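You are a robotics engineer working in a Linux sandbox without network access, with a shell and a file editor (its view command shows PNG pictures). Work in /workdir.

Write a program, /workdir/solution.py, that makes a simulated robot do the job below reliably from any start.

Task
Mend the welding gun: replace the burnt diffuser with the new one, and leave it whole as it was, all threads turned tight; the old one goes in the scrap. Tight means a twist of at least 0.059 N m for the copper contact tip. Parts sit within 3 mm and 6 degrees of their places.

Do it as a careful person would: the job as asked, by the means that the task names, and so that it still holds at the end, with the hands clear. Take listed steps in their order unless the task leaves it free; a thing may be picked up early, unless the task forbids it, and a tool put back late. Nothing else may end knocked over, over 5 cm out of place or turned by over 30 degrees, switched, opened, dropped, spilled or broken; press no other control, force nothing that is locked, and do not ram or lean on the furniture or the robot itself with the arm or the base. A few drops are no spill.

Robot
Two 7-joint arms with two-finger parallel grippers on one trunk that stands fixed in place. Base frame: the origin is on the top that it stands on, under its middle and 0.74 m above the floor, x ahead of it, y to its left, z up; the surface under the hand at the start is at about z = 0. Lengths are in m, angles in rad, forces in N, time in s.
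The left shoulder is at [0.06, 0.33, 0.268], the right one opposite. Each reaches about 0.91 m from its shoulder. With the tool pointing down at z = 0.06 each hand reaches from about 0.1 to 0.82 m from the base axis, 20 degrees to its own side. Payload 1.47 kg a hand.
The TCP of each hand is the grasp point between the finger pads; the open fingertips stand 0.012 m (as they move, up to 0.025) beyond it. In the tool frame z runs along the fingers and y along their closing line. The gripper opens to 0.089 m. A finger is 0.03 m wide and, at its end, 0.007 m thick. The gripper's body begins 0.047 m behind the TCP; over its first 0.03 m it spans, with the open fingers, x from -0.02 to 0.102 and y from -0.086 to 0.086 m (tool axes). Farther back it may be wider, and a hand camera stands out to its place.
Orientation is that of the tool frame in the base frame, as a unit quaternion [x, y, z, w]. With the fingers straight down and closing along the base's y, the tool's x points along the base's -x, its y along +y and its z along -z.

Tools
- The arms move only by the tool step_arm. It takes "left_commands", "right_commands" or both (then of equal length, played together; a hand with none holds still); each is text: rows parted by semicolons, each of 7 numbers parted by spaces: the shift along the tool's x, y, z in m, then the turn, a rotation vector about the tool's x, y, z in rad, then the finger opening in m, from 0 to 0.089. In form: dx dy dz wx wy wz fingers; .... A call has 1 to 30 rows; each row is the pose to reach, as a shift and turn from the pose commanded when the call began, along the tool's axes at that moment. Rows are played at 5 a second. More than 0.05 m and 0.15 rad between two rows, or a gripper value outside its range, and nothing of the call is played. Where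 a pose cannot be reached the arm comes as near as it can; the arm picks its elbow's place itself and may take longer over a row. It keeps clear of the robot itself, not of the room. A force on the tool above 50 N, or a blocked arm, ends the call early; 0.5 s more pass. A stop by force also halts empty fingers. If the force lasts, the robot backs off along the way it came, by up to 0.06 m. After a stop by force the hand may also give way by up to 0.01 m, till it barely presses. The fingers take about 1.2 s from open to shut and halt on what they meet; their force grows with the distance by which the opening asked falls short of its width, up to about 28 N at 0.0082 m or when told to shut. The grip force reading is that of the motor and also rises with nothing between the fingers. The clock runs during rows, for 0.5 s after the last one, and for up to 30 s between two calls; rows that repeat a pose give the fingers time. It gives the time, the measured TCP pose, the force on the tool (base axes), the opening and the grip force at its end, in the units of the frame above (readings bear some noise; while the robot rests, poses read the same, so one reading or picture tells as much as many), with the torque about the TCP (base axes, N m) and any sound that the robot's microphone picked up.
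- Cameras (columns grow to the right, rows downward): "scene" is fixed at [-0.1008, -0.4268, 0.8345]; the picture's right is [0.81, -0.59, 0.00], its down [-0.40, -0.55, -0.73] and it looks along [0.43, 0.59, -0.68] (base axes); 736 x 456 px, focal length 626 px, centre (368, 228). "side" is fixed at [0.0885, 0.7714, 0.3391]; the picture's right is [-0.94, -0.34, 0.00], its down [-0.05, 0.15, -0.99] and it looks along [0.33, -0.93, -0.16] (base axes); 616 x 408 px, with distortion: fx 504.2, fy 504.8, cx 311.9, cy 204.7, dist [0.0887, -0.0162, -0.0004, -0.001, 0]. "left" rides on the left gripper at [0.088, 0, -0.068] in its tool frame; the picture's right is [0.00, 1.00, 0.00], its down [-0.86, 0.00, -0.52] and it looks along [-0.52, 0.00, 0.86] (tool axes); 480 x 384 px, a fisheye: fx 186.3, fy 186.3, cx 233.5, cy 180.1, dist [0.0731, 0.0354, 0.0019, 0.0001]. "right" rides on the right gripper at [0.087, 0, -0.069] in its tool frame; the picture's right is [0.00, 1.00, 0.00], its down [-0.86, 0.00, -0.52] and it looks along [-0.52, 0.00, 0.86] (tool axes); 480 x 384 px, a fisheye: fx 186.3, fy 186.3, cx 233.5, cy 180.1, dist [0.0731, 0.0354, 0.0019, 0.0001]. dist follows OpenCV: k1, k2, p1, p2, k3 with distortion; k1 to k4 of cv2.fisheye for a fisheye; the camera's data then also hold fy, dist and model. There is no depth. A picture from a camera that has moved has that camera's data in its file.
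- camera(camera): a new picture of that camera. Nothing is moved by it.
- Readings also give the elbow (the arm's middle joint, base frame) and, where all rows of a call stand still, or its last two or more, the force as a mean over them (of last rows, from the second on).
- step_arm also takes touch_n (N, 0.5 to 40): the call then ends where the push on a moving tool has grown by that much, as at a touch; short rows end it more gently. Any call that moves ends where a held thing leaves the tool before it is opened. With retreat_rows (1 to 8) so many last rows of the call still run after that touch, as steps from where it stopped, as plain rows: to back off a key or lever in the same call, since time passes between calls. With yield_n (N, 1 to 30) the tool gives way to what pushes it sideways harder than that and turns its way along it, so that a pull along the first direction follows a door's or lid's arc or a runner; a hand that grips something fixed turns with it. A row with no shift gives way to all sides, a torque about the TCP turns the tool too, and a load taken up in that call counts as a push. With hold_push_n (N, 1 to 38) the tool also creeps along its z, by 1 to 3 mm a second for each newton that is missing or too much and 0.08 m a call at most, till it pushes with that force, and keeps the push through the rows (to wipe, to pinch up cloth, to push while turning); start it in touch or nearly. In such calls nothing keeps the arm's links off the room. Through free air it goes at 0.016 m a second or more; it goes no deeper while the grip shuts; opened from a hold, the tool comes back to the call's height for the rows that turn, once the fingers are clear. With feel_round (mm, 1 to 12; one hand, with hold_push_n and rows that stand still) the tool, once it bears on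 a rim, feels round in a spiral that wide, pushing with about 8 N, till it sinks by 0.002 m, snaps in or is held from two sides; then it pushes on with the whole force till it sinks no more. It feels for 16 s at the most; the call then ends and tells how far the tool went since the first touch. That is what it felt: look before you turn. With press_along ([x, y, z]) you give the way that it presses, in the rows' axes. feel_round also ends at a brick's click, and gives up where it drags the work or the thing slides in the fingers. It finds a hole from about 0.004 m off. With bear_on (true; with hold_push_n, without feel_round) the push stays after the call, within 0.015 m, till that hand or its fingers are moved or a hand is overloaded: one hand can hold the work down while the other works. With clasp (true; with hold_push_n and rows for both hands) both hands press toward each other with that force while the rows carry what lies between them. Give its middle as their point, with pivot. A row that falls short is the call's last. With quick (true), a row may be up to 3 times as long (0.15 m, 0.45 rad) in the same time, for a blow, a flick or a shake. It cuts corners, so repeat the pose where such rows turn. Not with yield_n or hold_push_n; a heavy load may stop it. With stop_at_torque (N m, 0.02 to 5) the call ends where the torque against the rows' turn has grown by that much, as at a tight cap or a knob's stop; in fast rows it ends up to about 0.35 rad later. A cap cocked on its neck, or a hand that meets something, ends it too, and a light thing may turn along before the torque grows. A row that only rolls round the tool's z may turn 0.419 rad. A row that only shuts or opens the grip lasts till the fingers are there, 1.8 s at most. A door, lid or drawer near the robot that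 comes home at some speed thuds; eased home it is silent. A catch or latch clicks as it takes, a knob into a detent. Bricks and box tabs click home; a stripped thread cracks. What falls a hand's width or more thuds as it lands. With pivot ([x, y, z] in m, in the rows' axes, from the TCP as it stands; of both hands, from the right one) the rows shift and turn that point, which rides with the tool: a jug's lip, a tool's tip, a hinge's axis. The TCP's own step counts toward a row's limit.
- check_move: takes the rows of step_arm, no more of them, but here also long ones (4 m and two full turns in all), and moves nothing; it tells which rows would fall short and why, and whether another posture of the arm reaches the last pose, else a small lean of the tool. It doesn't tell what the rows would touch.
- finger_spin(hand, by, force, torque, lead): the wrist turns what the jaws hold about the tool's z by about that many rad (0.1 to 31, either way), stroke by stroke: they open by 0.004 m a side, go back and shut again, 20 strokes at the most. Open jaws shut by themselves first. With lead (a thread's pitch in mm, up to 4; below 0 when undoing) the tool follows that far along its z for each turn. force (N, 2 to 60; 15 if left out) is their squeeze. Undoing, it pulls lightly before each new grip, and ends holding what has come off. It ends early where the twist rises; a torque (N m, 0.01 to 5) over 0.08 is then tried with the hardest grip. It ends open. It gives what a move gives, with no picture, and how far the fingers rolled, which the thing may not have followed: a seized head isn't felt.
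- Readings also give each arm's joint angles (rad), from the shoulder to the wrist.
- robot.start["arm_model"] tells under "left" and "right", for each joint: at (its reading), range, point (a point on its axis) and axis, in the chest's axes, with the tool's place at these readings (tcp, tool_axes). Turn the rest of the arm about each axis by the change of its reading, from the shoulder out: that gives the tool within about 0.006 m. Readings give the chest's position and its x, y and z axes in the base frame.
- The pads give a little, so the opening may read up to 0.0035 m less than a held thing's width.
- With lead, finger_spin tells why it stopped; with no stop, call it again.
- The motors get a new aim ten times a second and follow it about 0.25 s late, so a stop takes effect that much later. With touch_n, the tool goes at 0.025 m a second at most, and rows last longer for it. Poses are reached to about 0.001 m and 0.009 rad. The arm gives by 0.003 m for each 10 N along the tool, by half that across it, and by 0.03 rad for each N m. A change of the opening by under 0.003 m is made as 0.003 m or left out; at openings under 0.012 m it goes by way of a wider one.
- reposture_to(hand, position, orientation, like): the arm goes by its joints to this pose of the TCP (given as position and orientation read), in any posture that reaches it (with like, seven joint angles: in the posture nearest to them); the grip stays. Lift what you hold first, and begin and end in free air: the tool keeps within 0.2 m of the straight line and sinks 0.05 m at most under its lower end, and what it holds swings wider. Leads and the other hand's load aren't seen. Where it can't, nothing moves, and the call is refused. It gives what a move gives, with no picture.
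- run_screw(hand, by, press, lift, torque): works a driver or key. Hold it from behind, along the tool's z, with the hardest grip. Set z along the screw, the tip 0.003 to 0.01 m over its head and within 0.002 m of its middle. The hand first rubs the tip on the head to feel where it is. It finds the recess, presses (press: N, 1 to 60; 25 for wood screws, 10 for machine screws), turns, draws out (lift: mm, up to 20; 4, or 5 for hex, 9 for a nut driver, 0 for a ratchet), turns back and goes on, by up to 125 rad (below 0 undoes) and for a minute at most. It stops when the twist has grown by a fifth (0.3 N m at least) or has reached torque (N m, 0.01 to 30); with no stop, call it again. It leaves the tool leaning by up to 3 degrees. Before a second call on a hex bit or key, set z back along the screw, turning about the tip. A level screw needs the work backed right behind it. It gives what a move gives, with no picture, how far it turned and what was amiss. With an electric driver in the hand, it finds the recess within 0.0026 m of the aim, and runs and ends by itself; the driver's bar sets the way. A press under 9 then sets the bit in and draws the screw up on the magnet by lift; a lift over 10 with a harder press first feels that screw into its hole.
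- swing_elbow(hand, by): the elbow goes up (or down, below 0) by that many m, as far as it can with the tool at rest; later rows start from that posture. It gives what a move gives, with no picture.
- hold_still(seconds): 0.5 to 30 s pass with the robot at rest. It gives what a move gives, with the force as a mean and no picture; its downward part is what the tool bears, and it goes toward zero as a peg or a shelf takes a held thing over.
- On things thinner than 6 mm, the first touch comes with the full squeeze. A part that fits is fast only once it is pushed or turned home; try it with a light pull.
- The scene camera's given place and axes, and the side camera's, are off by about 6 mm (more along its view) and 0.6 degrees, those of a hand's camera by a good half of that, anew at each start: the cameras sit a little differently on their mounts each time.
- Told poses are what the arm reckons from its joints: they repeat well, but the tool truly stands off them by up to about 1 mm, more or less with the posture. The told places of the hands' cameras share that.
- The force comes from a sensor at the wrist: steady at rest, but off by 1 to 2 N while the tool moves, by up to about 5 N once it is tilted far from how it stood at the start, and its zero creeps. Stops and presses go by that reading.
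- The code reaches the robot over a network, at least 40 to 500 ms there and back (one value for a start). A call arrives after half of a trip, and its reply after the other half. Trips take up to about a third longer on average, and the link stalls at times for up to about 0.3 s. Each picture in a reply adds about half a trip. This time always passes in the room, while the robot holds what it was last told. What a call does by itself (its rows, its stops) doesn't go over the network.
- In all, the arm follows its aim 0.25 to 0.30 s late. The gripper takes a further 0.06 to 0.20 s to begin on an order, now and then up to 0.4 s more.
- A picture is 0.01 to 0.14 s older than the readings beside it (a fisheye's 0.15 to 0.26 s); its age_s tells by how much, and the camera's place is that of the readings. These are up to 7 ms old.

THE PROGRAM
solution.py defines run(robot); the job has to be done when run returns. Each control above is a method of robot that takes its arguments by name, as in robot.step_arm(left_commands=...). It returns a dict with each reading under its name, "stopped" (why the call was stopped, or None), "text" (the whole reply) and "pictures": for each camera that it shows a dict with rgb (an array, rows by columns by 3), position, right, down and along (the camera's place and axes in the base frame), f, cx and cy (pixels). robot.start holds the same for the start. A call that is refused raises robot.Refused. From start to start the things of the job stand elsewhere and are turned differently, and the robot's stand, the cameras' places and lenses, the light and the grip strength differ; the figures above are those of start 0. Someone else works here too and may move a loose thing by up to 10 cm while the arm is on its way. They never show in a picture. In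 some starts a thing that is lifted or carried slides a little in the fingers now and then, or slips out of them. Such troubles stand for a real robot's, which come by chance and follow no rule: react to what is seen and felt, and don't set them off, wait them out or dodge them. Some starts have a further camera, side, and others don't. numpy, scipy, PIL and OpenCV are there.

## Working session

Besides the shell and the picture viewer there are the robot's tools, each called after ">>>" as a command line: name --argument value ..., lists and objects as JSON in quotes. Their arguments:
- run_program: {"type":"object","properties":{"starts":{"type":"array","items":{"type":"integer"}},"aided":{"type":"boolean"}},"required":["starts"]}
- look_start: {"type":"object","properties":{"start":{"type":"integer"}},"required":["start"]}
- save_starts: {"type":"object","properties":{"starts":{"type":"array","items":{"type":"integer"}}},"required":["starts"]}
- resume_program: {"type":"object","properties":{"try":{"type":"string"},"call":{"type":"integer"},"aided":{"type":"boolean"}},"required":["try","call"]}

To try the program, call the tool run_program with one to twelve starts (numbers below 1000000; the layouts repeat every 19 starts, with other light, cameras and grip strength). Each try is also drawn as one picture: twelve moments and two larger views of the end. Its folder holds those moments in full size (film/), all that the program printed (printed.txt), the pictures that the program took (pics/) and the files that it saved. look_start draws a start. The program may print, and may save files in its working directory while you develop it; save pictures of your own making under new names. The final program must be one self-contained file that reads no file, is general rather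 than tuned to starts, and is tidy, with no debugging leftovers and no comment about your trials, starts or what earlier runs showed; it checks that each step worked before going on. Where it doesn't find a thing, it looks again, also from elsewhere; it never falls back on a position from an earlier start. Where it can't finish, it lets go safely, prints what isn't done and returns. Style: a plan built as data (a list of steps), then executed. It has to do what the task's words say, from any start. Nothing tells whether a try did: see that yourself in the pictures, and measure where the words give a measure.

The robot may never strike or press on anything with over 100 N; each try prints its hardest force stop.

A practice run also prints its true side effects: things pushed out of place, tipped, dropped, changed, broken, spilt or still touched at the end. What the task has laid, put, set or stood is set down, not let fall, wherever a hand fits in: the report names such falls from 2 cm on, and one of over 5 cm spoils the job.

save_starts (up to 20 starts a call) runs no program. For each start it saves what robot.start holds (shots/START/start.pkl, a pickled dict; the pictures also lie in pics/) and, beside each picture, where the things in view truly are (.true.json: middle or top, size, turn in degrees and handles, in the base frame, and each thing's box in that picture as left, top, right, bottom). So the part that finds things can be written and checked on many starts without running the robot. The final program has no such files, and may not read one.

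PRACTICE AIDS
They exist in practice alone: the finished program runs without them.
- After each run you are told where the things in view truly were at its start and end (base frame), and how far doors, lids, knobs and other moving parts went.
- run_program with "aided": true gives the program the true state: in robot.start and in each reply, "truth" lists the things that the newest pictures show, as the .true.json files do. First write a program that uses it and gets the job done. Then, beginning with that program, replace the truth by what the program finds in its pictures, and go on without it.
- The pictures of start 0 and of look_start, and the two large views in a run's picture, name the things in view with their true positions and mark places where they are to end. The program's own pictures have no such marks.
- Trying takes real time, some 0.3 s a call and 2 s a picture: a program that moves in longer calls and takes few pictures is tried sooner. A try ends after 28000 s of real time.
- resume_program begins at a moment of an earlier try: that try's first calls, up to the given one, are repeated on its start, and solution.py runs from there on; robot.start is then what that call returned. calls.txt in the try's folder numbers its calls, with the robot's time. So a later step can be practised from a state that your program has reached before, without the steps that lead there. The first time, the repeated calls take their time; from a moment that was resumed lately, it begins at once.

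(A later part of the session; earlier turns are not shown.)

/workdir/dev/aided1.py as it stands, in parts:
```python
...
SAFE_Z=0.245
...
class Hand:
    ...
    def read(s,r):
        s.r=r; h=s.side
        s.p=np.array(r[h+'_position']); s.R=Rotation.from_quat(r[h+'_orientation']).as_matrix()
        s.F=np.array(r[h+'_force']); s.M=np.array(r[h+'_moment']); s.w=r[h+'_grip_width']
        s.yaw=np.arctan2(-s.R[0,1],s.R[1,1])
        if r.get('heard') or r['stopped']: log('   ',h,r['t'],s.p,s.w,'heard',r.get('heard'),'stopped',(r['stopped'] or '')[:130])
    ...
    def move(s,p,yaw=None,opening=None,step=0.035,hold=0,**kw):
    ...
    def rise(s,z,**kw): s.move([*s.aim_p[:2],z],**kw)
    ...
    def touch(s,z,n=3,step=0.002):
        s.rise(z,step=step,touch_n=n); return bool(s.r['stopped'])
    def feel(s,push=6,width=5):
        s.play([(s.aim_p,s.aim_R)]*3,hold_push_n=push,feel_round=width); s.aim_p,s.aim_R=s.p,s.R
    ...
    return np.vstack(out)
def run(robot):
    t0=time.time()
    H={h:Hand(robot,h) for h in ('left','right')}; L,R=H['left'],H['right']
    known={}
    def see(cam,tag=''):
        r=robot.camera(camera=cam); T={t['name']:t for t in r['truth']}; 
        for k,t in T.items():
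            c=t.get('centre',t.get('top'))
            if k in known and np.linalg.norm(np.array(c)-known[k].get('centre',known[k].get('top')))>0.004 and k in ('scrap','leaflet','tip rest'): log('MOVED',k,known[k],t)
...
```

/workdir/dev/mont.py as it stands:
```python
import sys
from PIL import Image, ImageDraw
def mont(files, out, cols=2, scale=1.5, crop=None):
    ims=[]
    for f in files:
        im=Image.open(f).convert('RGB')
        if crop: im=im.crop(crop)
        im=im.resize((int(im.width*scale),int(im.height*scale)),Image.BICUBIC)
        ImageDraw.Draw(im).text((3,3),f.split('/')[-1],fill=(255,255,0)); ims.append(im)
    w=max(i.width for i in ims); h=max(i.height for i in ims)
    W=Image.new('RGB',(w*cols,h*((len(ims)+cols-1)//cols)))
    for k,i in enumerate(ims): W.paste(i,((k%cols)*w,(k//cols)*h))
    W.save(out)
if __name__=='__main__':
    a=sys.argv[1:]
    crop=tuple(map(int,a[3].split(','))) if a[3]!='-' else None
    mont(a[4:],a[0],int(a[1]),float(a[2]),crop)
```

```bash
cd /workdir; grep -H "^pull\|^spin\|MOVED" runs/010_*/log.txt | cut -c10-90; cat runs/010_start0/calls.txt | sed -n 90,106p | tr '\n' ' '; P=runs/010_start0/pics; ls $P | grep png | tail -12 | tr '\n' ' '; python3 dev/mont.py view/a.png 2 1.2 - $(ls $P/*_left.png | tail -5 | head -3) $(ls runs/010_start3/pics/*_left.png | tail -5 | head -3)
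```

```text
start0/log.txt:pull -15.4
start0/log.txt:spin -17.628 169.8 50.24289846420288 -69.63929380383021
start0/log.txt:spin -9.948 212.8 80.07195520401001 -38.5404924040399
start1/log.txt:pull -16.0
start1/log.txt:spin -17.453 178.5 46.50112223625183 -80.0210796081811
start1/log.txt:spin -10.123 221.4 74.73116254806519 -39.730116844330496
start12/log.txt:pull -15.9
start12/log.txt:spin -17.977 179.2 45.71432185173035 -49.90252678926818
start12/log.txt:spin -9.774 223.2 74.62674570083618 -29.908521843283243
start12/log.txt:pull old -0.5
start2/log.txt:pull -17.7
start2/log.txt:spin -17.279 168.4 47.679433822631836 -89.83877967638273
start2/log.txt:spin -9.599 212.8 79.00673460960388 -79.85934984857676
start2/log.txt:pull old -0.2
start2/log.txt:spin 17.104 398.3 -81.24109408422451
start2/log.txt:spin 7.645 443.7 56.10414589684151
start3/log.txt:pull -14.9
start3/log.txt:spin -17.104 161.8 47.08552432060242 -99.90231550027211
start3/log.txt:spin -9.599 206.7 75.74490404129028 -89.83722833700688
start3/log.txt:pull old -0.2
start4/log.txt:pull -18.8
start4/log.txt:spin -17.279 165.8 47.900957107543945 -90.0814417647448
start4/log.txt:spin -9.425 210.1 77.32363367080688 -90.00091700940897
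start4/log.txt:pull old -0.4
start4/log.txt:spin 16.232 365.7 -30.961900501887918
start4/log.txt:spin 11.222 421.8 94.94661852527979
start6/log.txt:pull -15.2
start6/log.txt:spin -17.279 165.8 48.782471895217896 -90.16259711964656
start6/log.txt:spin -9.425 210.3 79.17849349975586 -89.8379199920645
start6/log.txt:pull old -0.4
start6/log.txt:spin 16.232 361.0 -29.65780722234829
start6/log.txt:spin 8.221 418.8 20.622110532244015
start7/log.txt:pull -16.3
start7/log.txt:spin -17.104 170.7 47.19510459899902 -99.81586965558823
start7/log.txt:spin -9.425 214.6 75.67210531234741 -99.97859231586995
start7/log.txt:pull old -0.1
start7/log.txt:spin 16.406 379.5 -41.32884760966275
start7/log.txt:spin 10.297 435.5 126.2531508404026
90 225.8 s camera 91 227.7 s step_arm 92 229.3 s step_arm 93 230.1 s step_arm 94 230.2 s camera 95 231.1 s step_arm 96 232.8 s step_arm 97 233.6 s step_arm 98 233.7 s camera 99 233.9 s camera 100 236.6 s hold_still 101 236.7 s camera 102 236.8 s camera 103 239.5 s hold_still 104 239.6 s camera 105 239.8 s camera 106 242.5 s hold_still 082_left.png 088_left.png 096_left.png 105_left.png 110_left.png 114_left.png 118_scene.png 119_left.png 121_scene.png 122_left.png 124_scene.png 125_left.png 
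```

View /workdir/view/a.png

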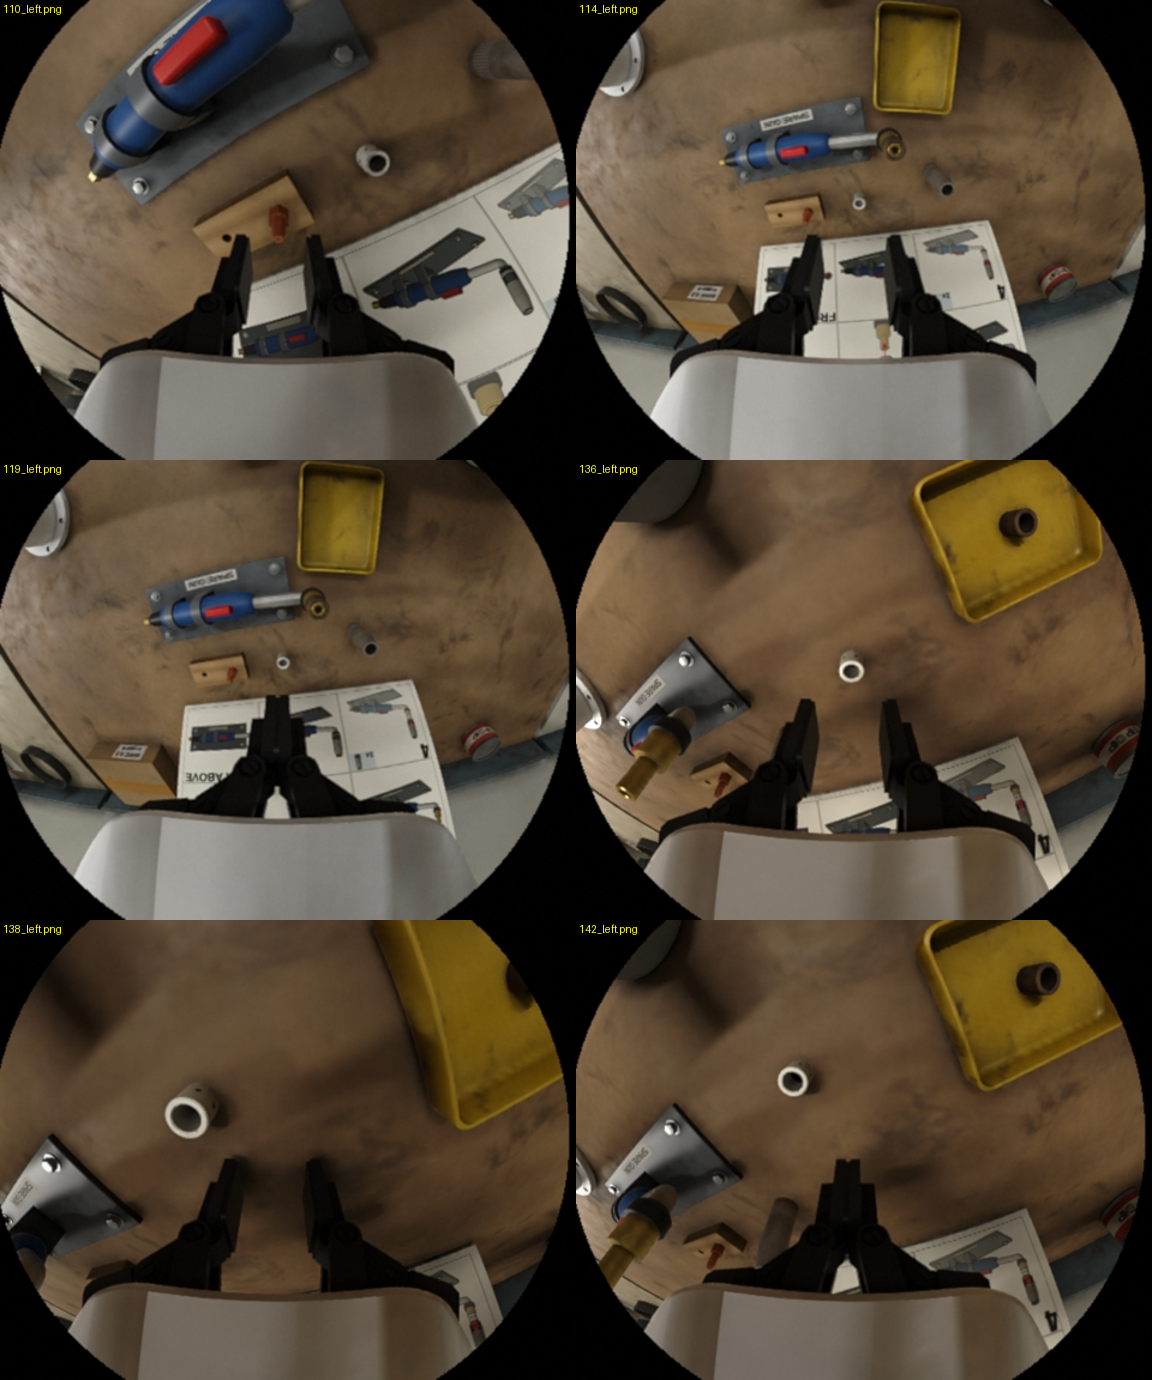

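```bash
cd /workdir; cat > dev/e9.py <<'EOF'
def run(robot):
    L=Hand(robot,'left'); L.opening=0.03
    def sh(): print(L.p,round(np.degrees(L.yaw)),L.r['left_joint angles'],L.r['left_elbow'],[l for l in L.r['text'].split('\n')[1:] if not l.startswith(('left_','right_','chest'))])
    sh(); L.rise(SAFE_Z); sh(); L.move([.275,.05,SAFE_Z],0.0); sh(); L.move([.275,.05,.18]); sh()
EOF
python3 - <<'EOF'
s=open('/workdir/dev/aided1.py').read()
open('/workdir/solution.py','w').write(s[:s.index('def run(robot)')]+open('/workdir/dev/e9.py').read())
EOF
```

```text
(no output)
```

>>> resume_program --try "010_start0" --call 89

```text
start 0: the program ran to its end; ended at 230 s after 3 calls; force stops 0; side effects: none; picture: runs/011_start0/film.png
truly, at the start (base frame, m): new diffuser middle [0.379, 0.004, 0.01], turned 100.0 degrees; copper contact tip middle [0.275, 0.05, 0.146], turned -90.0 degrees; gas nozzle middle [0.275, 0.05, 0.134], turned -90.0 degrees; scrap top [0.194, 0.104, 0.004], turned 170.0 degrees; tip rest middle [0.38, -0.1, 0.009], turned -90.0 degrees; leaflet middle [0.547, 0.015, 0.133], turned -91.0 degrees
truly, at the end (base frame, m): new diffuser middle [0.379, 0.004, 0.01], turned 100.0 degrees; copper contact tip middle [0.381, -0.075, 0.03], turned 60.0 degrees; gas nozzle middle [0.35, 0.119, 0.036], turned 164.0 degrees; burnt diffuser middle [0.275, 0.05, 0.124], turned -90.0 degrees; scrap top [0.194, 0.104, 0.004], turned 170.0 degrees; tip rest middle [0.38, -0.1, 0.009], turned -90.0 degrees; scrap tray middle [0.194, 0.104, 0.013], turned 170.0 degrees; leaflet middle [0.547, 0.015, 0.133], turned -91.0 degrees
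[ 0.3804 -0.0758  0.0903] -30 [-1.136, -0.901, 1.822, 1.957, 0.983, 1.143, 2.887] [0.0063, 0.0928, 0.4401] ["left joints allow a turn about the tool's z of: [6.283, -0.175]"]
[ 0.3815 -0.0749  0.2452] -30 [-1.061, -0.754, 1.562, 1.761, 0.766, 1.442, 2.991] [0.008, 0.13, 0.4821] ["left joints allow a turn about the tool's z of: [6.283, -0.175]"]
[0.3082 0.0115 0.245 ] -9 [-0.792, -1.201, 1.105, 2.136, 1.007, 1.733, 3.06] [-0.092, 0.1091, 0.3961] ["left hand out of reach, approached as far as the arm can: row 4 (row 4: the arm would meet the robot's body; short by 0.018 m and 0.052 rad)", "left joints allow a turn about the tool's z of: [6.283, 0.0]"]
[0.3073 0.012  0.2441] -9 [-0.791, -1.201, 1.105, 2.14, 1.005, 1.733, 3.058] [-0.0929, 0.109, 0.3959] ["left hand out of reach, approached as far as the arm can: row 1 (row 1: the arm would meet the robot's body; short by 0.026 m and 0.0 rad)", "left joints allow a turn about the tool's z of: [6.283, 0.0]"]
```

```bash
cd /workdir; for s in 0 1 3 4 6 7 12; do echo == $s; grep "in hand\|new at\|tip at\|went\|sank" runs/010_start$s/log.txt | sed -e 's/copper contact //; s/ diffuser//; s/in hand//; s/gas //; s/heard None stopped stopped in row//' | cut -c1-70 | tr '\n' '|'; echo; done; tail -16 runs/010_start4/log.txt | head -14 | tr '\n' ' '; echo;  tail -12 runs/010_start7/log.txt | cut -c1-120
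```

```text
== 0
lifted nozzle  [-0.5 -0.4 16.2] tilt 0 w 0.026|over spot nozzle  [-0.7  0.2 15.8] tilt 0 w 0.026|lifted tip  [ 0.3 -0.2 14. ] tilt 1 w 0.0139|over rest tip  [ 0.3 -0.9 13.9] tilt 1 w 0.0139|
== 1
lifted nozzle  [ 0.1 -0.2 16.3] tilt 0 w 0.0259|over spot nozzle  [-0.1 -1.  16.3] tilt 0 w 0.0259|lifted tip  [ 0.8 -0.3 13.3] tilt 1 w 0.014|over rest tip  [ 1.2 -0.2 13.3] tilt 1 w 0.014|
== 3
lifted nozzle  [ 0.  -0.6 16.7] tilt 0 w 0.0259|over spot nozzle  [ 0.1 -0.4 16.5] tilt 0 w 0.0259|lifted tip  [ 0.3  0.1 14.4] tilt 1 w 0.0141|over rest tip  [ 0.6 -0.2 14.6] tilt 1 w 0.0141|lifted burnt  [ 0.8 -0.6 18.6] tilt 0 w 0.0189|over tray burnt  [ 0.6 -0.7 18.5] tilt 0 w 0.0189|
== 4
lifted nozzle  [-0.5  0.1 17. ] tilt 1 w 0.0259|over spot nozzle  [-0.2  0.2 16.8] tilt 0 w 0.0259|lifted tip  [ 0.4  0.2 13.1] tilt 0 w 0.0141|over rest tip  [ 0.5  0.2 13.5] tilt 1 w 0.0141|lifted burnt  [ 0.2 -0.2 19.1] tilt 0 w 0.0189|over tray burnt  [ 0.2  0.5 19.2] tilt 0 w 0.0189|lifted new  [ 0.4  0.2 18.9] tilt 0 w 0.0189|over gun new  [-0.   0.2 19.1] tilt 0 w 0.0189|new at [ 0.2752 -0.0503  0.1429]|lifted tip  [ 0.5  0.1 12.9] tilt 2 w 0.0144|over gun tip  [ 1.1  0.4 13.2] tilt 2 w 0.0144|tip at [ 0.2746 -0.0503  0.1668]|lifted nozzle  [-0.6  0.1 16.7] tilt 1 w 0.0259|over gun nozzle  [ 0.1  0.5 17.7] tilt 0 w 0.0259|
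== 6
lifted nozzle  [-0.3 -0.4 16.6] tilt 0 w 0.026|over spot nozzle  [ 0.2 -0.6 16.3] tilt 0 w 0.026|lifted tip  [-0.   0.3 15.1] tilt 1 w 0.0139|over rest tip  [ 0.7  0.6 15.3] tilt 1 w 0.0139|lifted burnt  [-0.7 -0.1 18.3] tilt 0 w 0.0189|over tray burnt  [-0.1  0.2 18.5] tilt 0 w 0.0189|lifted new  [-0.2 -0.5 19. ] tilt 0 w 0.0184|over gun new  [-0.8 -0.4 18.3] tilt 0 w 0.0184|new at [ 0.2749 -0.0503  0.143 ]|lifted tip  [ 0.4 -0.6 13.9] tilt 0 w 0.0139|over gun tip  [-0.1  0.5 14.2] tilt 0 w 0.0139|tip at [ 0.2751 -0.0498  0.1653]|lifted nozzle  [-0.9  0.  16.6] tilt 0 w 0.026|over gun nozzle  [-1.  -0.2 15.9] tilt 0 w 0.026|
== 7
lifted nozzle  [ 0.4 -0.3 17.3] tilt 0 w 0.026|over spot nozzle  [-0.  -0.2 17.1] tilt 1 w 0.026|lifted tip  [-0.1  0.5 14.1] tilt 1 w 0.014|over rest tip  [-0.3  0.9 14. ] tilt 1 w 0.014|lifted burnt  [-0.2 -0.  18.3] tilt 0 w 0.0189|over tray burnt  [ 0.   0.7 18.9] tilt 0 w 0.0189|lifted new  [ 0.9  0.8 18.8] tilt 0 w 0.0189|over gun new  [ 0.7  0.2 19.5] tilt 0 w 0.0189|new at [ 0.2249 -0.0998  0.143 ]|lifted tip  [ 1.9  0.1 14.2] tilt 0 w 0.014|over gun tip  [ 1.6 -0.1 18.4] tilt 0 w 0.014|    left 319.7 [ 0.2265 -0.1     0.1685] 0.014  3 (left hand): it sank|tip at [ 0.2265 -0.1     0.1685]|lifted nozzle  [ 0.9 -0.1 17.1] tilt 1 w 0.026|over gun nozzle  [ 0.4 -0.1 16.9] tilt 0 w 0.026|
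== 12
lifted nozzle  [-0.4 -0.4 15.5] tilt 0 w 0.026|over spot nozzle  [ 0.6 -0.4 16.1] tilt 1 w 0.026|lifted tip  [-0.1 -0.4 14.2] tilt 0 w 0.014|over rest tip  [-0.1 -0.1 13.5] tilt 0 w 0.014|lifted burnt  [ 0.2 -0.1 18.9] tilt 0 w 0.0184|over tray burnt  [ 1.   0.2 18.6] tilt 0 w 0.0184|
[ 0.2767 -0.0506  0.155 ] [-2.2  7.2 17.8] [ 0.2767 -0.0506  0.1538] [-1.5  6.3 18.3] [ 0.277  -0.0507  0.1528] [-1.6  6.3 18.5] [ 0.2771 -0.0507  0.1509] [-2.2  5.9 17.9] [ 0.2771 -0.0505  0.1494] [-1.6  6.1 18.8] [ 0.2772 -0.0507  0.1483] [-1.6  6.1 19. ] [ 0.2771 -0.0505  0.1462] [-0.8  7.2 19.3] [ 0.2771 -0.0503  0.1453] [-1.7  6.4 19.3] [ 0.2772 -0.0504  0.1431] [-1.8  6.4 19.5] [ 0.2773 -0.0505  0.1421] [-0.9  7.4 19.1] [ 0.2773 -0.0504  0.1404] [-0.5  8.  18.8] [ 0.2772 -0.0503  0.1395] [-1.   8.  19.8] [ 0.2773 -0.0503  0.1375] [-0.8  7.6 19.3] [ 0.2771 -0.0504  0.1362] [-0.7  7.6 18.8] 
[ 0.2273 -0.1005  0.1474] [-0.3  6.9 19.8]
[ 0.2272 -0.1006  0.1455] [-1.   7.8 19.9]
[ 0.2272 -0.1003  0.1446] [-0.5  7.8 19.3]
[ 0.2273 -0.1008  0.1425] [-1.1  8.  20.3]
[ 0.2273 -0.1007  0.142 ] [-1.1  8.4 20.4]
[ 0.2273 -0.1003  0.1401] [-0.6  7.2 19.7]
[ 0.2274 -0.1006  0.1383] [-1.5  8.5 19.6]
[ 0.2275 -0.1005  0.1366] [-1.   8.1 17.7]
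    left 482.5 [ 0.2273 -0.1004  0.1332] 0.026 heard snap stopped 
[ 0.2273 -0.1004  0.1332] [-0.8  7.1 16.4]
{'name': 'gas nozzle', 'centre': [0.226, -0.1, 0.134], 'size': [0.026, 0.026, 0.072], 'yaw': -97.0, 'tilt': 2, 'foot_top
real 351.80751037597656
```

```bash
cd /workdir; grep -n "29[0-9]\.\|30[0-9]\.\|31[0-9]\." runs/010_start2/calls.txt | head -12 | tr '\n' ' '; cat > dev/e9.py <<'EOF'
def run(robot):
    L=Hand(robot,'left'); L.opening=0.0
    rng=np.random.default_rng(1)
    g=np.array([.275,0.,0]); c=None
    for k,(width,rad) in enumerate([(2,1.2)]*4+[(3,1.2)]*3+[(3,2.)]*4+[(4,2.)]*3+[(4,3)]*3+[(6,3)]*2):
        a=rng.uniform(0,6.28); off=np.array([np.cos(a),np.sin(a),0])*rad*1e-3
        L.rise(.167,step=.008); L.move((g+[.0012,0,0] if c is None else c)+off+[0,0,.167]); L.touch(.158,2.5,.0015); p=L.p; t=L.r['t']
        if L.p[2]<.16: print('direct',L.p); continue
        L.feel(5,width); ok=L.p[2]<.15
        if ok: c=L.p*[1,1,0]
        print(width,rad,((p-g)*1e3).round(1),'->',((L.p-g)*1e3).round(1),f"{L.r['t']-t:.1f}s",(L.r['stopped'] or '')[30:60])
EOF
cat > dev/mk.py <<'EOF'
import sys
s=open(sys.argv[1]).read()
open('/workdir/solution.py','w').write(s[:s.index('def run(robot)')]+open(sys.argv[2]).read())
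EOF
python3 dev/mk.py dev/aided1.py dev/e9.py; grep -B3 " 294.9 " runs/010_start2/calls.txt
```

```text
121:121 290.7 s step_arm 122:122 292.1 s step_arm 123:123 292.3 s camera 124:124 294.9 s step_arm 125:125 312.0 s step_arm 126:126 314.0 s step_arm 127:127 315.0 s step_arm 128:128 315.2 s camera 129:129 316.5 s step_arm 130:130 319.1 s step_arm 121 290.7 s step_arm
122 292.1 s step_arm
123 292.3 s camera
124 294.9 s step_arm
```

```bash
cd /workdir && ls && ls dev runs && cat solution.py
```

```text
dev
pics
runs
shots
solution.py
start0
view
dev:
aided1.py
camlib.py
e1.py
e2.py
e3.py
e4.py
e5.py
e6.py
e7.py
e8.py
e9.py
geo.py
lib0.py
mk.py
mont.py

runs:
002_start0
003_start0
004_start0
005_start0
006_start0
007_start0
008_start0
009_start1
009_start12
009_start2
010_start0
010_start1
010_start12
010_start2
010_start3
010_start4
010_start5
010_start6
010_start7
011_start0
import numpy as np, time
from scipy.spatial.transform import Rotation
from scipy.spatial import cKDTree
LOG=open('log.txt','w')
def log(*a): print(*a,file=LOG,flush=True)
SAFE_Z=0.245
def wrap(a): return (a+np.pi)%(2*np.pi)-np.pi
def axes(yaw,lean=0.0): return Rotation.from_euler('ZY',[yaw,np.pi+lean]).as_matrix()
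class Slipped(Exception): pass
class Hand:
    def __init__(s,robot,side):
        s.robot,s.side=robot,side; s.base=np.array([0.06,0.33 if side=='left' else -0.33])
        s.read(robot.start); s.aim_p,s.aim_R=s.p,s.R; s.opening=0.089; s.load=None
    def read(s,r):
        s.r=r; h=s.side
        s.p=np.array(r[h+'_position']); s.R=Rotation.from_quat(r[h+'_orientation']).as_matrix()
        s.F=np.array(r[h+'_force']); s.M=np.array(r[h+'_moment']); s.w=r[h+'_grip_width']
        s.yaw=np.arctan2(-s.R[0,1],s.R[1,1])
        if r.get('heard') or r['stopped']: log('   ',h,r['t'],s.p,s.w,'heard',r.get('heard'),'stopped',(r['stopped'] or '')[:130])
    def text(s,poses,opening):
        return ';'.join(' '.join(f'{v:.5f}' for v in (*(s.aim_R.T@(p-s.aim_p)),*Rotation.from_matrix(s.aim_R.T@R).as_rotvec(),opening)) for p,R in poses)
    def play(s,poses,opening=None,free=True,**kw):
        if opening is not None: s.opening=opening
        s.read(s.robot.step_arm(**{s.side+'_commands':s.text(poses,s.opening)},**kw))
        s.aim_p,s.aim_R=poses[-1]
        k=1.0 if s.r['stopped'] or np.linalg.norm(s.p-s.aim_p)>0.004 and free else 0.35*free
        s.aim_p=s.aim_p+k*(s.p-s.aim_p)
        s.aim_R=s.aim_R@Rotation.from_rotvec(k*Rotation.from_matrix(s.aim_R.T@s.R).as_rotvec()).as_matrix()
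        if s.load and (s.w<0.005 or 'left the' in (s.r['stopped'] or '') ):
            raise Slipped(s.load)
    def az(s,p): return np.arctan2(p[1]-s.base[1],p[0]-s.base[0])
    def turn_to(s,p,yaw):
        r0=(s.yaw-s.az(s.p))%(2*np.pi); r1=(yaw-s.az(p))%(2*np.pi)
        return r1-r0+wrap(s.az(p)-s.az(s.p))
    def move(s,p,yaw=None,opening=None,step=0.035,hold=0,**kw):
        p=np.array(p,float); turn=0 if yaw is None else s.turn_to(p,yaw)
        if yaw is not None and abs(wrap(yaw-s.yaw))<0.05: turn=wrap(yaw-s.yaw)
        y0=s.yaw if yaw is not None else np.arctan2(-s.aim_R[0,1],s.aim_R[1,1])
        n=max(1,int(np.ceil(max(np.linalg.norm(p-s.aim_p)/step,abs(turn)/0.135))))
        poses=[(s.aim_p+(p-s.aim_p)*k/n,axes(y0+turn*k/n)) for k in list(range(1,n+1))+[n]*hold]
        size=20 if abs(turn)>2.7 else 30
        for i in range(0,len(poses),size):
            s.play(poses[i:i+size],opening,**kw)
            if s.r['stopped']: break
    def rise(s,z,**kw): s.move([*s.aim_p[:2],z],**kw)
    def travel(s,p,yaw,opening=None):
        if s.p[2]<SAFE_Z-0.002: s.rise(SAFE_Z)
        s.move([p[0],p[1],max(p[2],SAFE_Z)],yaw,opening)
        if p[2]<SAFE_Z: s.move(p)
    def grip(s,opening): s.play([(s.aim_p,s.aim_R)]*2,opening,free=False)
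    def touch(s,z,n=3,step=0.002):
        s.rise(z,step=step,touch_n=n); return bool(s.r['stopped'])
    def feel(s,push=6,width=5):
        s.play([(s.aim_p,s.aim_R)]*3,hold_push_n=push,feel_round=width); s.aim_p,s.aim_R=s.p,s.R
    def spin(s,by,**kw):
        s.read(s.robot.finger_spin(hand=s.side,by=by,lead=np.sign(by),**kw)); s.aim_p,s.aim_R=s.p,s.R
        s.opening=0.0 if 'held' in (s.r['stopped'] or '') else s.w
    def reaches(s,p,yaw,opening):
        R=s.aim_R; w=-s.turn_to(p,yaw)
        rows=[[*(R.T@(np.array(q)-s.aim_p)),0,0,w,opening] for q in ([p[0],p[1],SAFE_Z],p)]
        r=s.robot.check_move(**{s.side+'_commands':';'.join(' '.join(f'{v:.5f}' for v in row) for row in rows)})
        return 'every row is in reach' in r['text']
def box(c,size,yaw=0,res=0.008):
    g=np.stack(np.meshgrid(*[np.linspace(-v/2,v/2,max(2,int(v/res)+1)) for v in size]),-1).reshape(-1,3)
    return g@Rotation.from_euler('z',yaw).as_matrix().T+c
def hand_points(w):
    out=[box([0,0,-0.11],[0.08,0.125,0.126]),box([0.088,0,-0.075],[0.045,0.04,0.05])]
    for sg in (-1,1):
        out+=[box([0,sg*(w/2+0.004),0.008],[0.03,0.008,0.034]),box([0,sg*(w/2+0.02),-0.028],[0.03,0.04,0.04])]
    return np.vstack(out)
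def run(robot):
    L=Hand(robot,'left'); L.opening=0.0
    rng=np.random.default_rng(1)
    g=np.array([.275,0.,0]); c=None
    for k,(width,rad) in enumerate([(2,1.2)]*4+[(3,1.2)]*3+[(3,2.)]*4+[(4,2.)]*3+[(4,3)]*3+[(6,3)]*2):
        a=rng.uniform(0,6.28); off=np.array([np.cos(a),np.sin(a),0])*rad*1e-3
        L.rise(.167,step=.008); L.move((g+[.0012,0,0] if c is None else c)+off+[0,0,.167]); L.touch(.158,2.5,.0015); p=L.p; t=L.r['t']
        if L.p[2]<.16: print('direct',L.p); continue
        L.feel(5,width); ok=L.p[2]<.15
        if ok: c=L.p*[1,1,0]
        print(width,rad,((p-g)*1e3).round(1),'->',((L.p-g)*1e3).round(1),f"{L.r['t']-t:.1f}s",(L.r['stopped'] or '')[30:60])
```

```bash
cd /workdir && cat dev/aided1.py
```

```text
import numpy as np, time
from scipy.spatial.transform import Rotation
from scipy.spatial import cKDTree
LOG=open('log.txt','w')
def log(*a): print(*a,file=LOG,flush=True)
SAFE_Z=0.245
def wrap(a): return (a+np.pi)%(2*np.pi)-np.pi
def axes(yaw,lean=0.0): return Rotation.from_euler('ZY',[yaw,np.pi+lean]).as_matrix()
class Slipped(Exception): pass
class Hand:
    def __init__(s,robot,side):
        s.robot,s.side=robot,side; s.base=np.array([0.06,0.33 if side=='left' else -0.33])
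        s.read(robot.start); s.aim_p,s.aim_R=s.p,s.R; s.opening=0.089; s.load=None
    def read(s,r):
        s.r=r; h=s.side
        s.p=np.array(r[h+'_position']); s.R=Rotation.from_quat(r[h+'_orientation']).as_matrix()
        s.F=np.array(r[h+'_force']); s.M=np.array(r[h+'_moment']); s.w=r[h+'_grip_width']
        s.yaw=np.arctan2(-s.R[0,1],s.R[1,1])
        if r.get('heard') or r['stopped']: log('   ',h,r['t'],s.p,s.w,'heard',r.get('heard'),'stopped',(r['stopped'] or '')[:130])
    def text(s,poses,opening):
        return ';'.join(' '.join(f'{v:.5f}' for v in (*(s.aim_R.T@(p-s.aim_p)),*Rotation.from_matrix(s.aim_R.T@R).as_rotvec(),opening)) for p,R in poses)
    def play(s,poses,opening=None,free=True,**kw):
        if opening is not None: s.opening=opening
        s.read(s.robot.step_arm(**{s.side+'_commands':s.text(poses,s.opening)},**kw))
        s.aim_p,s.aim_R=poses[-1]
        k=1.0 if s.r['stopped'] or np.linalg.norm(s.p-s.aim_p)>0.004 and free else 0.35*free
        s.aim_p=s.aim_p+k*(s.p-s.aim_p)
        s.aim_R=s.aim_R@Rotation.from_rotvec(k*Rotation.from_matrix(s.aim_R.T@s.R).as_rotvec()).as_matrix()
        if s.load and (s.w<0.005 or 'left the' in (s.r['stopped'] or '') ):
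            raise Slipped(s.load)
    def az(s,p): return np.arctan2(p[1]-s.base[1],p[0]-s.base[0])
    def turn_to(s,p,yaw):
        r0=(s.yaw-s.az(s.p))%(2*np.pi); r1=(yaw-s.az(p))%(2*np.pi)
        return r1-r0+wrap(s.az(p)-s.az(s.p))
    def move(s,p,yaw=None,opening=None,step=0.035,hold=0,**kw):
        p=np.array(p,float); turn=0 if yaw is None else s.turn_to(p,yaw)
        if yaw is not None and abs(wrap(yaw-s.yaw))<0.05: turn=wrap(yaw-s.yaw)
        y0=s.yaw if yaw is not None else np.arctan2(-s.aim_R[0,1],s.aim_R[1,1])
        n=max(1,int(np.ceil(max(np.linalg.norm(p-s.aim_p)/step,abs(turn)/0.135))))
        poses=[(s.aim_p+(p-s.aim_p)*k/n,axes(y0+turn*k/n)) for k in list(range(1,n+1))+[n]*hold]
        size=20 if abs(turn)>2.7 else 30
        for i in range(0,len(poses),size):
            s.play(poses[i:i+size],opening,**kw)
            if s.r['stopped']: break
    def rise(s,z,**kw): s.move([*s.aim_p[:2],z],**kw)
    def travel(s,p,yaw,opening=None):
        if s.p[2]<SAFE_Z-0.002: s.rise(SAFE_Z)
        s.move([p[0],p[1],max(p[2],SAFE_Z)],yaw,opening)
        if p[2]<SAFE_Z: s.move(p)
    def grip(s,opening): s.play([(s.aim_p,s.aim_R)]*2,opening,free=False)
    def touch(s,z,n=3,step=0.002):
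        s.rise(z,step=step,touch_n=n); return bool(s.r['stopped'])
    def feel(s,push=6,width=5):
        s.play([(s.aim_p,s.aim_R)]*3,hold_push_n=push,feel_round=width); s.aim_p,s.aim_R=s.p,s.R
    def spin(s,by,**kw):
        s.read(s.robot.finger_spin(hand=s.side,by=by,lead=np.sign(by),**kw)); s.aim_p,s.aim_R=s.p,s.R
        s.opening=0.0 if 'held' in (s.r['stopped'] or '') else s.w
    def reaches(s,p,yaw,opening):
        R=s.aim_R; w=-s.turn_to(p,yaw)
        rows=[[*(R.T@(np.array(q)-s.aim_p)),0,0,w,opening] for q in ([p[0],p[1],SAFE_Z],p)]
        r=s.robot.check_move(**{s.side+'_commands':';'.join(' '.join(f'{v:.5f}' for v in row) for row in rows)})
        return 'every row is in reach' in r['text']
def box(c,size,yaw=0,res=0.008):
    g=np.stack(np.meshgrid(*[np.linspace(-v/2,v/2,max(2,int(v/res)+1)) for v in size]),-1).reshape(-1,3)
    return g@Rotation.from_euler('z',yaw).as_matrix().T+c
def hand_points(w):
    out=[box([0,0,-0.11],[0.08,0.125,0.126]),box([0.088,0,-0.075],[0.045,0.04,0.05])]
    for sg in (-1,1):
        out+=[box([0,sg*(w/2+0.004),0.008],[0.03,0.008,0.034]),box([0,sg*(w/2+0.02),-0.028],[0.03,0.04,0.04])]
    return np.vstack(out)
def run(robot):
    t0=time.time()
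    H={h:Hand(robot,h) for h in ('left','right')}; L,R=H['left'],H['right']
    known={}
    def see(cam,tag=''):
        r=robot.camera(camera=cam); T={t['name']:t for t in r['truth']}; 
        for k,t in T.items():
            c=t.get('centre',t.get('top'))
            if k in known and np.linalg.norm(np.array(c)-known[k].get('centre',known[k].get('top')))>0.004 and k in ('scrap','leaflet','tip rest'): log('MOVED',k,known[k],t)
        known.update(T)
        import json
        with open('truths.jsonl','a') as f: f.write(json.dumps(dict(cam=cam,tag=tag,pos=r['pictures'][cam]['position'].tolist(),truth=r['truth'],tcp=H[cam].p.tolist() if cam in H else None,R=H[cam].R.tolist() if cam in H else None,w=H[cam].w if cam in H else None))+'\n')
        return T
    known.update({t['name']:t for t in robot.start['truth']})
    def at(n): return np.array(known[n].get('centre',known[n].get('top')))
    def inhand(h,n,tag):
        T=see(h.side,'held '+n+' '+tag)
        if n in T: log(tag,n,'in hand',(h.R.T@(at(n)-h.p)*1e3).round(1),'tilt',T[n]['tilt'],'w',h.w)
        else: log(tag,n,'unseen',h.w)
    def park(h): h.travel([0.33,0.42 if h is L else -0.42,0.36],0.0)
    g=at('gas nozzle'); g[2]=0
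    def obstacles():
        o=[box(g+[0,0,.085],[.026,.026,.17]),box(g+[0,-.06,.05],[.04,.12,.1]),box(g+[0,-.18,.04],[.044,.12,.08]),box([0,0,.045],[.1,.1,.09]),box([-.005,0,.1],[.16,.055,.03]),
           box([.06,.33,.15],[.12,.12,.3]),box([.06,-.33,.15],[.12,.12,.3]),box(at('tip rest')+[0,0,.016],[.044,.09,.05])]
        t=known['scrap']; b=box([0,0,.0125],[.13,.1,.025]); b=b[(abs(b[:,0])>.06)|(abs(b[:,1])>.045)]
        o.append(b@Rotation.from_euler('z',np.radians(t['yaw'])).as_matrix().T+at('scrap')*[1,1,0])
        if 'leaflet' in known:
            t=known['leaflet']; b=box([0,0,0],[.42,.193,0]); b[:,2]=(b[:,1]+.0965)/.193*.265
            o.append(b@Rotation.from_euler('z',np.radians(t['yaw'])).as_matrix().T+at('leaflet')*[1,1,0])
        if at('gas nozzle')[2]<0.05: o.append(box(at('gas nozzle'),[.026,.026,.072]))
        return cKDTree(np.vstack(o))
    def choose(p,w,hands):
        tree=obstacles(); hp=hand_points(w); c=[]
        for h in hands:
            for yaw in np.radians(np.arange(0,360,15)):
                if abs(wrap(yaw-h.az(p)))<0.35: continue
                clear=min(tree.query(hp@axes(yaw).T+p+[0,0,dz],distance_upper_bound=0.03)[0].min() for dz in (0,.04,.08))
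                c.append((-min(clear,0.025)*100+abs(wrap(yaw))*0.1+(h is not hands[0])*0.5,h.side,yaw,clear))
        for _,side,yaw,clear in sorted(c):
            if H[side].reaches(p,yaw,w): log('choose',p,side,np.degrees(yaw).round(),clear); return H[side],yaw
        raise RuntimeError('unreachable')
    def calib(h):
        sg=1 if h is L else -1
        for yaw,z in ((0,.30),(0,.21),(90,.21),(180,.21),(180,.30),(270,.21)):
            h.move(g+[0,0,max(z,h.p[2])],np.radians(yaw*sg),0.089); h.move(g+[0,0,z],hold=1); see(h.side,'calib')
    try:
        park(L); calib(R); park(R); calib(L)
        L.travel([0.15,0.1,0.30],0.0); see('left','survey')
        L.travel(g+[0,0,.2],0.0,0.045); L.move(g+[0,0,.15],hold=1); see('left','before nozzle'); L.grip(0); L.load='gas nozzle'
        F=0
        for i in range(14):
            L.rise(L.aim_p[2]+.002,free=False); F=min(F,L.F[2])
            if L.p[2]>.163: break
        log('pull',F); L.rise(.235,step=.015); inhand(L,'gas nozzle','lifted')
        tree=obstacles(); best=None
        for x in np.arange(.15,.42,.02):
            for y in np.arange(-.1,.3,.02):
                q=np.array([x,y,.02]); c=min(tree.query(q)[0],np.linalg.norm(q-at('new diffuser'))-.04 if 'new diffuser' in known else 1,.07)-.05*np.linalg.norm(q-g)
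                if np.linalg.norm(q[:2]-at('scrap')[:2])>.06 and np.linalg.norm(q[:2]-L.base)>.22 and (best is None or c>best[0]): best=(c,q)
        spot=best[1]*[1,1,0]; _,yn=choose(spot+[0,0,.052],.045,[L]); L.travel(spot+[0,0,.075],yn); inhand(L,'gas nozzle','over spot')
        L.touch(.04); pn=L.p; L.load=None; L.grip(.045); L.rise(.11); see('left','nozzle stands')
        L.travel(g+[0,0,.19],0.0,.03); see('left','tip on gun'); L.move(g+[0,0,.161])
        t1=time.time()
        for i in range(3):
            L.spin(-31); log('spin',L.r.get('fingers rolled'),L.r['t'],time.time()-t1,np.degrees(L.yaw))
            if L.opening==0: break
        L.load='copper contact tip'; L.rise(.2,step=.01); inhand(L,'copper contact tip','lifted')
        hole=at('tip rest')*[1,1,0]+[0,.024,0]; _,yt=choose(hole+[0,0,.08],.03,[L]); L.travel(hole+[0,0,.07],yt); inhand(L,'copper contact tip','over rest')
        L.touch(.04)
        if L.p[2]>.049: L.feel()
        pt=L.p; log('tip in rest',pt); L.load=None; L.grip(.03); L.rise(.09); see('left','tip stands'); log(known['copper contact tip'])
        L.travel(g+[0,0,.18],0.0,.035); see('left','old on gun'); L.move(g+[0,0,.143]); L.grip(0); L.load='burnt diffuser'; F=0
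        for i in range(4): L.rise(L.aim_p[2]+.002,free=False); F=min(F,L.F[2])
        log('pull old',F); L.rise(.18,step=.01); inhand(L,'burnt diffuser','lifted')
        h,y=choose(at('scrap')+[0,0,.03],.035,[L]); L.travel(at('scrap')+[0,0,.1],y); inhand(L,'burnt diffuser','over tray')
        L.move(at('scrap')+[0,0,.045]); L.touch(.025); L.load=None; L.grip(.035); L.rise(.1); see('left','old stands')
        for i in range(3):
            d=at('new diffuser'); h,y=choose(d+[0,0,.019],.035,[L,R])
            if h is R: park(L)
            h.travel(d+[0,0,.09],y,.035); see(h.side,'over new')
            if np.linalg.norm(at('new diffuser')-d)<.003: break
            log('MOVED new diffuser',d,at('new diffuser'))
        h.move(d+[0,0,.019]); see(h.side,'around new'); h.grip(0); h.load='new diffuser'; h.rise(.08); inhand(h,'new diffuser','lifted')
        h.travel(g+[0,0,.175],0.0); inhand(h,'new diffuser','over gun'); h.touch(.138)
        if h.p[2]>.146: h.feel()
        log('new at',h.p); h.load=None; h.grip(.035); h.rise(.18); see(h.side,'new on gun'); log(known['new diffuser'])
        if h is R: park(R)
        L.travel(pt+[0,0,.04],yt,.03); see('left','over tip'); L.move(pt+[0,0,0]); L.grip(0); L.load='copper contact tip'; L.rise(.09,step=.01); inhand(L,'copper contact tip','lifted')
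        L.travel(g+[0,0,.18],0.0); inhand(L,'copper contact tip','over gun'); L.touch(.16)
        if L.p[2]>.167: L.feel(5,4)
        log('tip at',L.p); L.load=None
        for i in range(3):
            L.spin(31,torque=0.12); log('spin',L.r.get('fingers rolled'),L.r['t'],np.degrees(L.yaw))
            if L.r['stopped']: break
        L.rise(.19); see('left','tip tight'); log(known['copper contact tip'])
        L.travel(pn+[0,0,.06],yn,.045); see('left','over nozzle'); log(known['gas nozzle']); L.move(at('gas nozzle')*[1,1,0]+[0,0,pn[2]]); L.grip(0); L.load='gas nozzle'; L.rise(.11); inhand(L,'gas nozzle','lifted')
        L.travel(g+[0,0,.232],0.0); inhand(L,'gas nozzle','over gun'); L.touch(.15,4,.004); log('nozzle touch',L.p)
        for i in range(25):
            L.rise(L.aim_p[2]-.0015,free=False); log(L.p,L.F)
            if L.r.get('heard') or L.F[2]>42: break
        L.load=None; L.grip(.045); L.rise(.21); see('left','done'); log(known['gas nozzle'])
    except Slipped as e:
        log('SLIPPED',e); print('SLIPPED',e,L.r['t'])
        for i in range(3):
            see('scene'); see('left','slipped'); log(known[str(e)]); robot.hold_still(seconds=2)
    log('real',time.time()-t0)
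```

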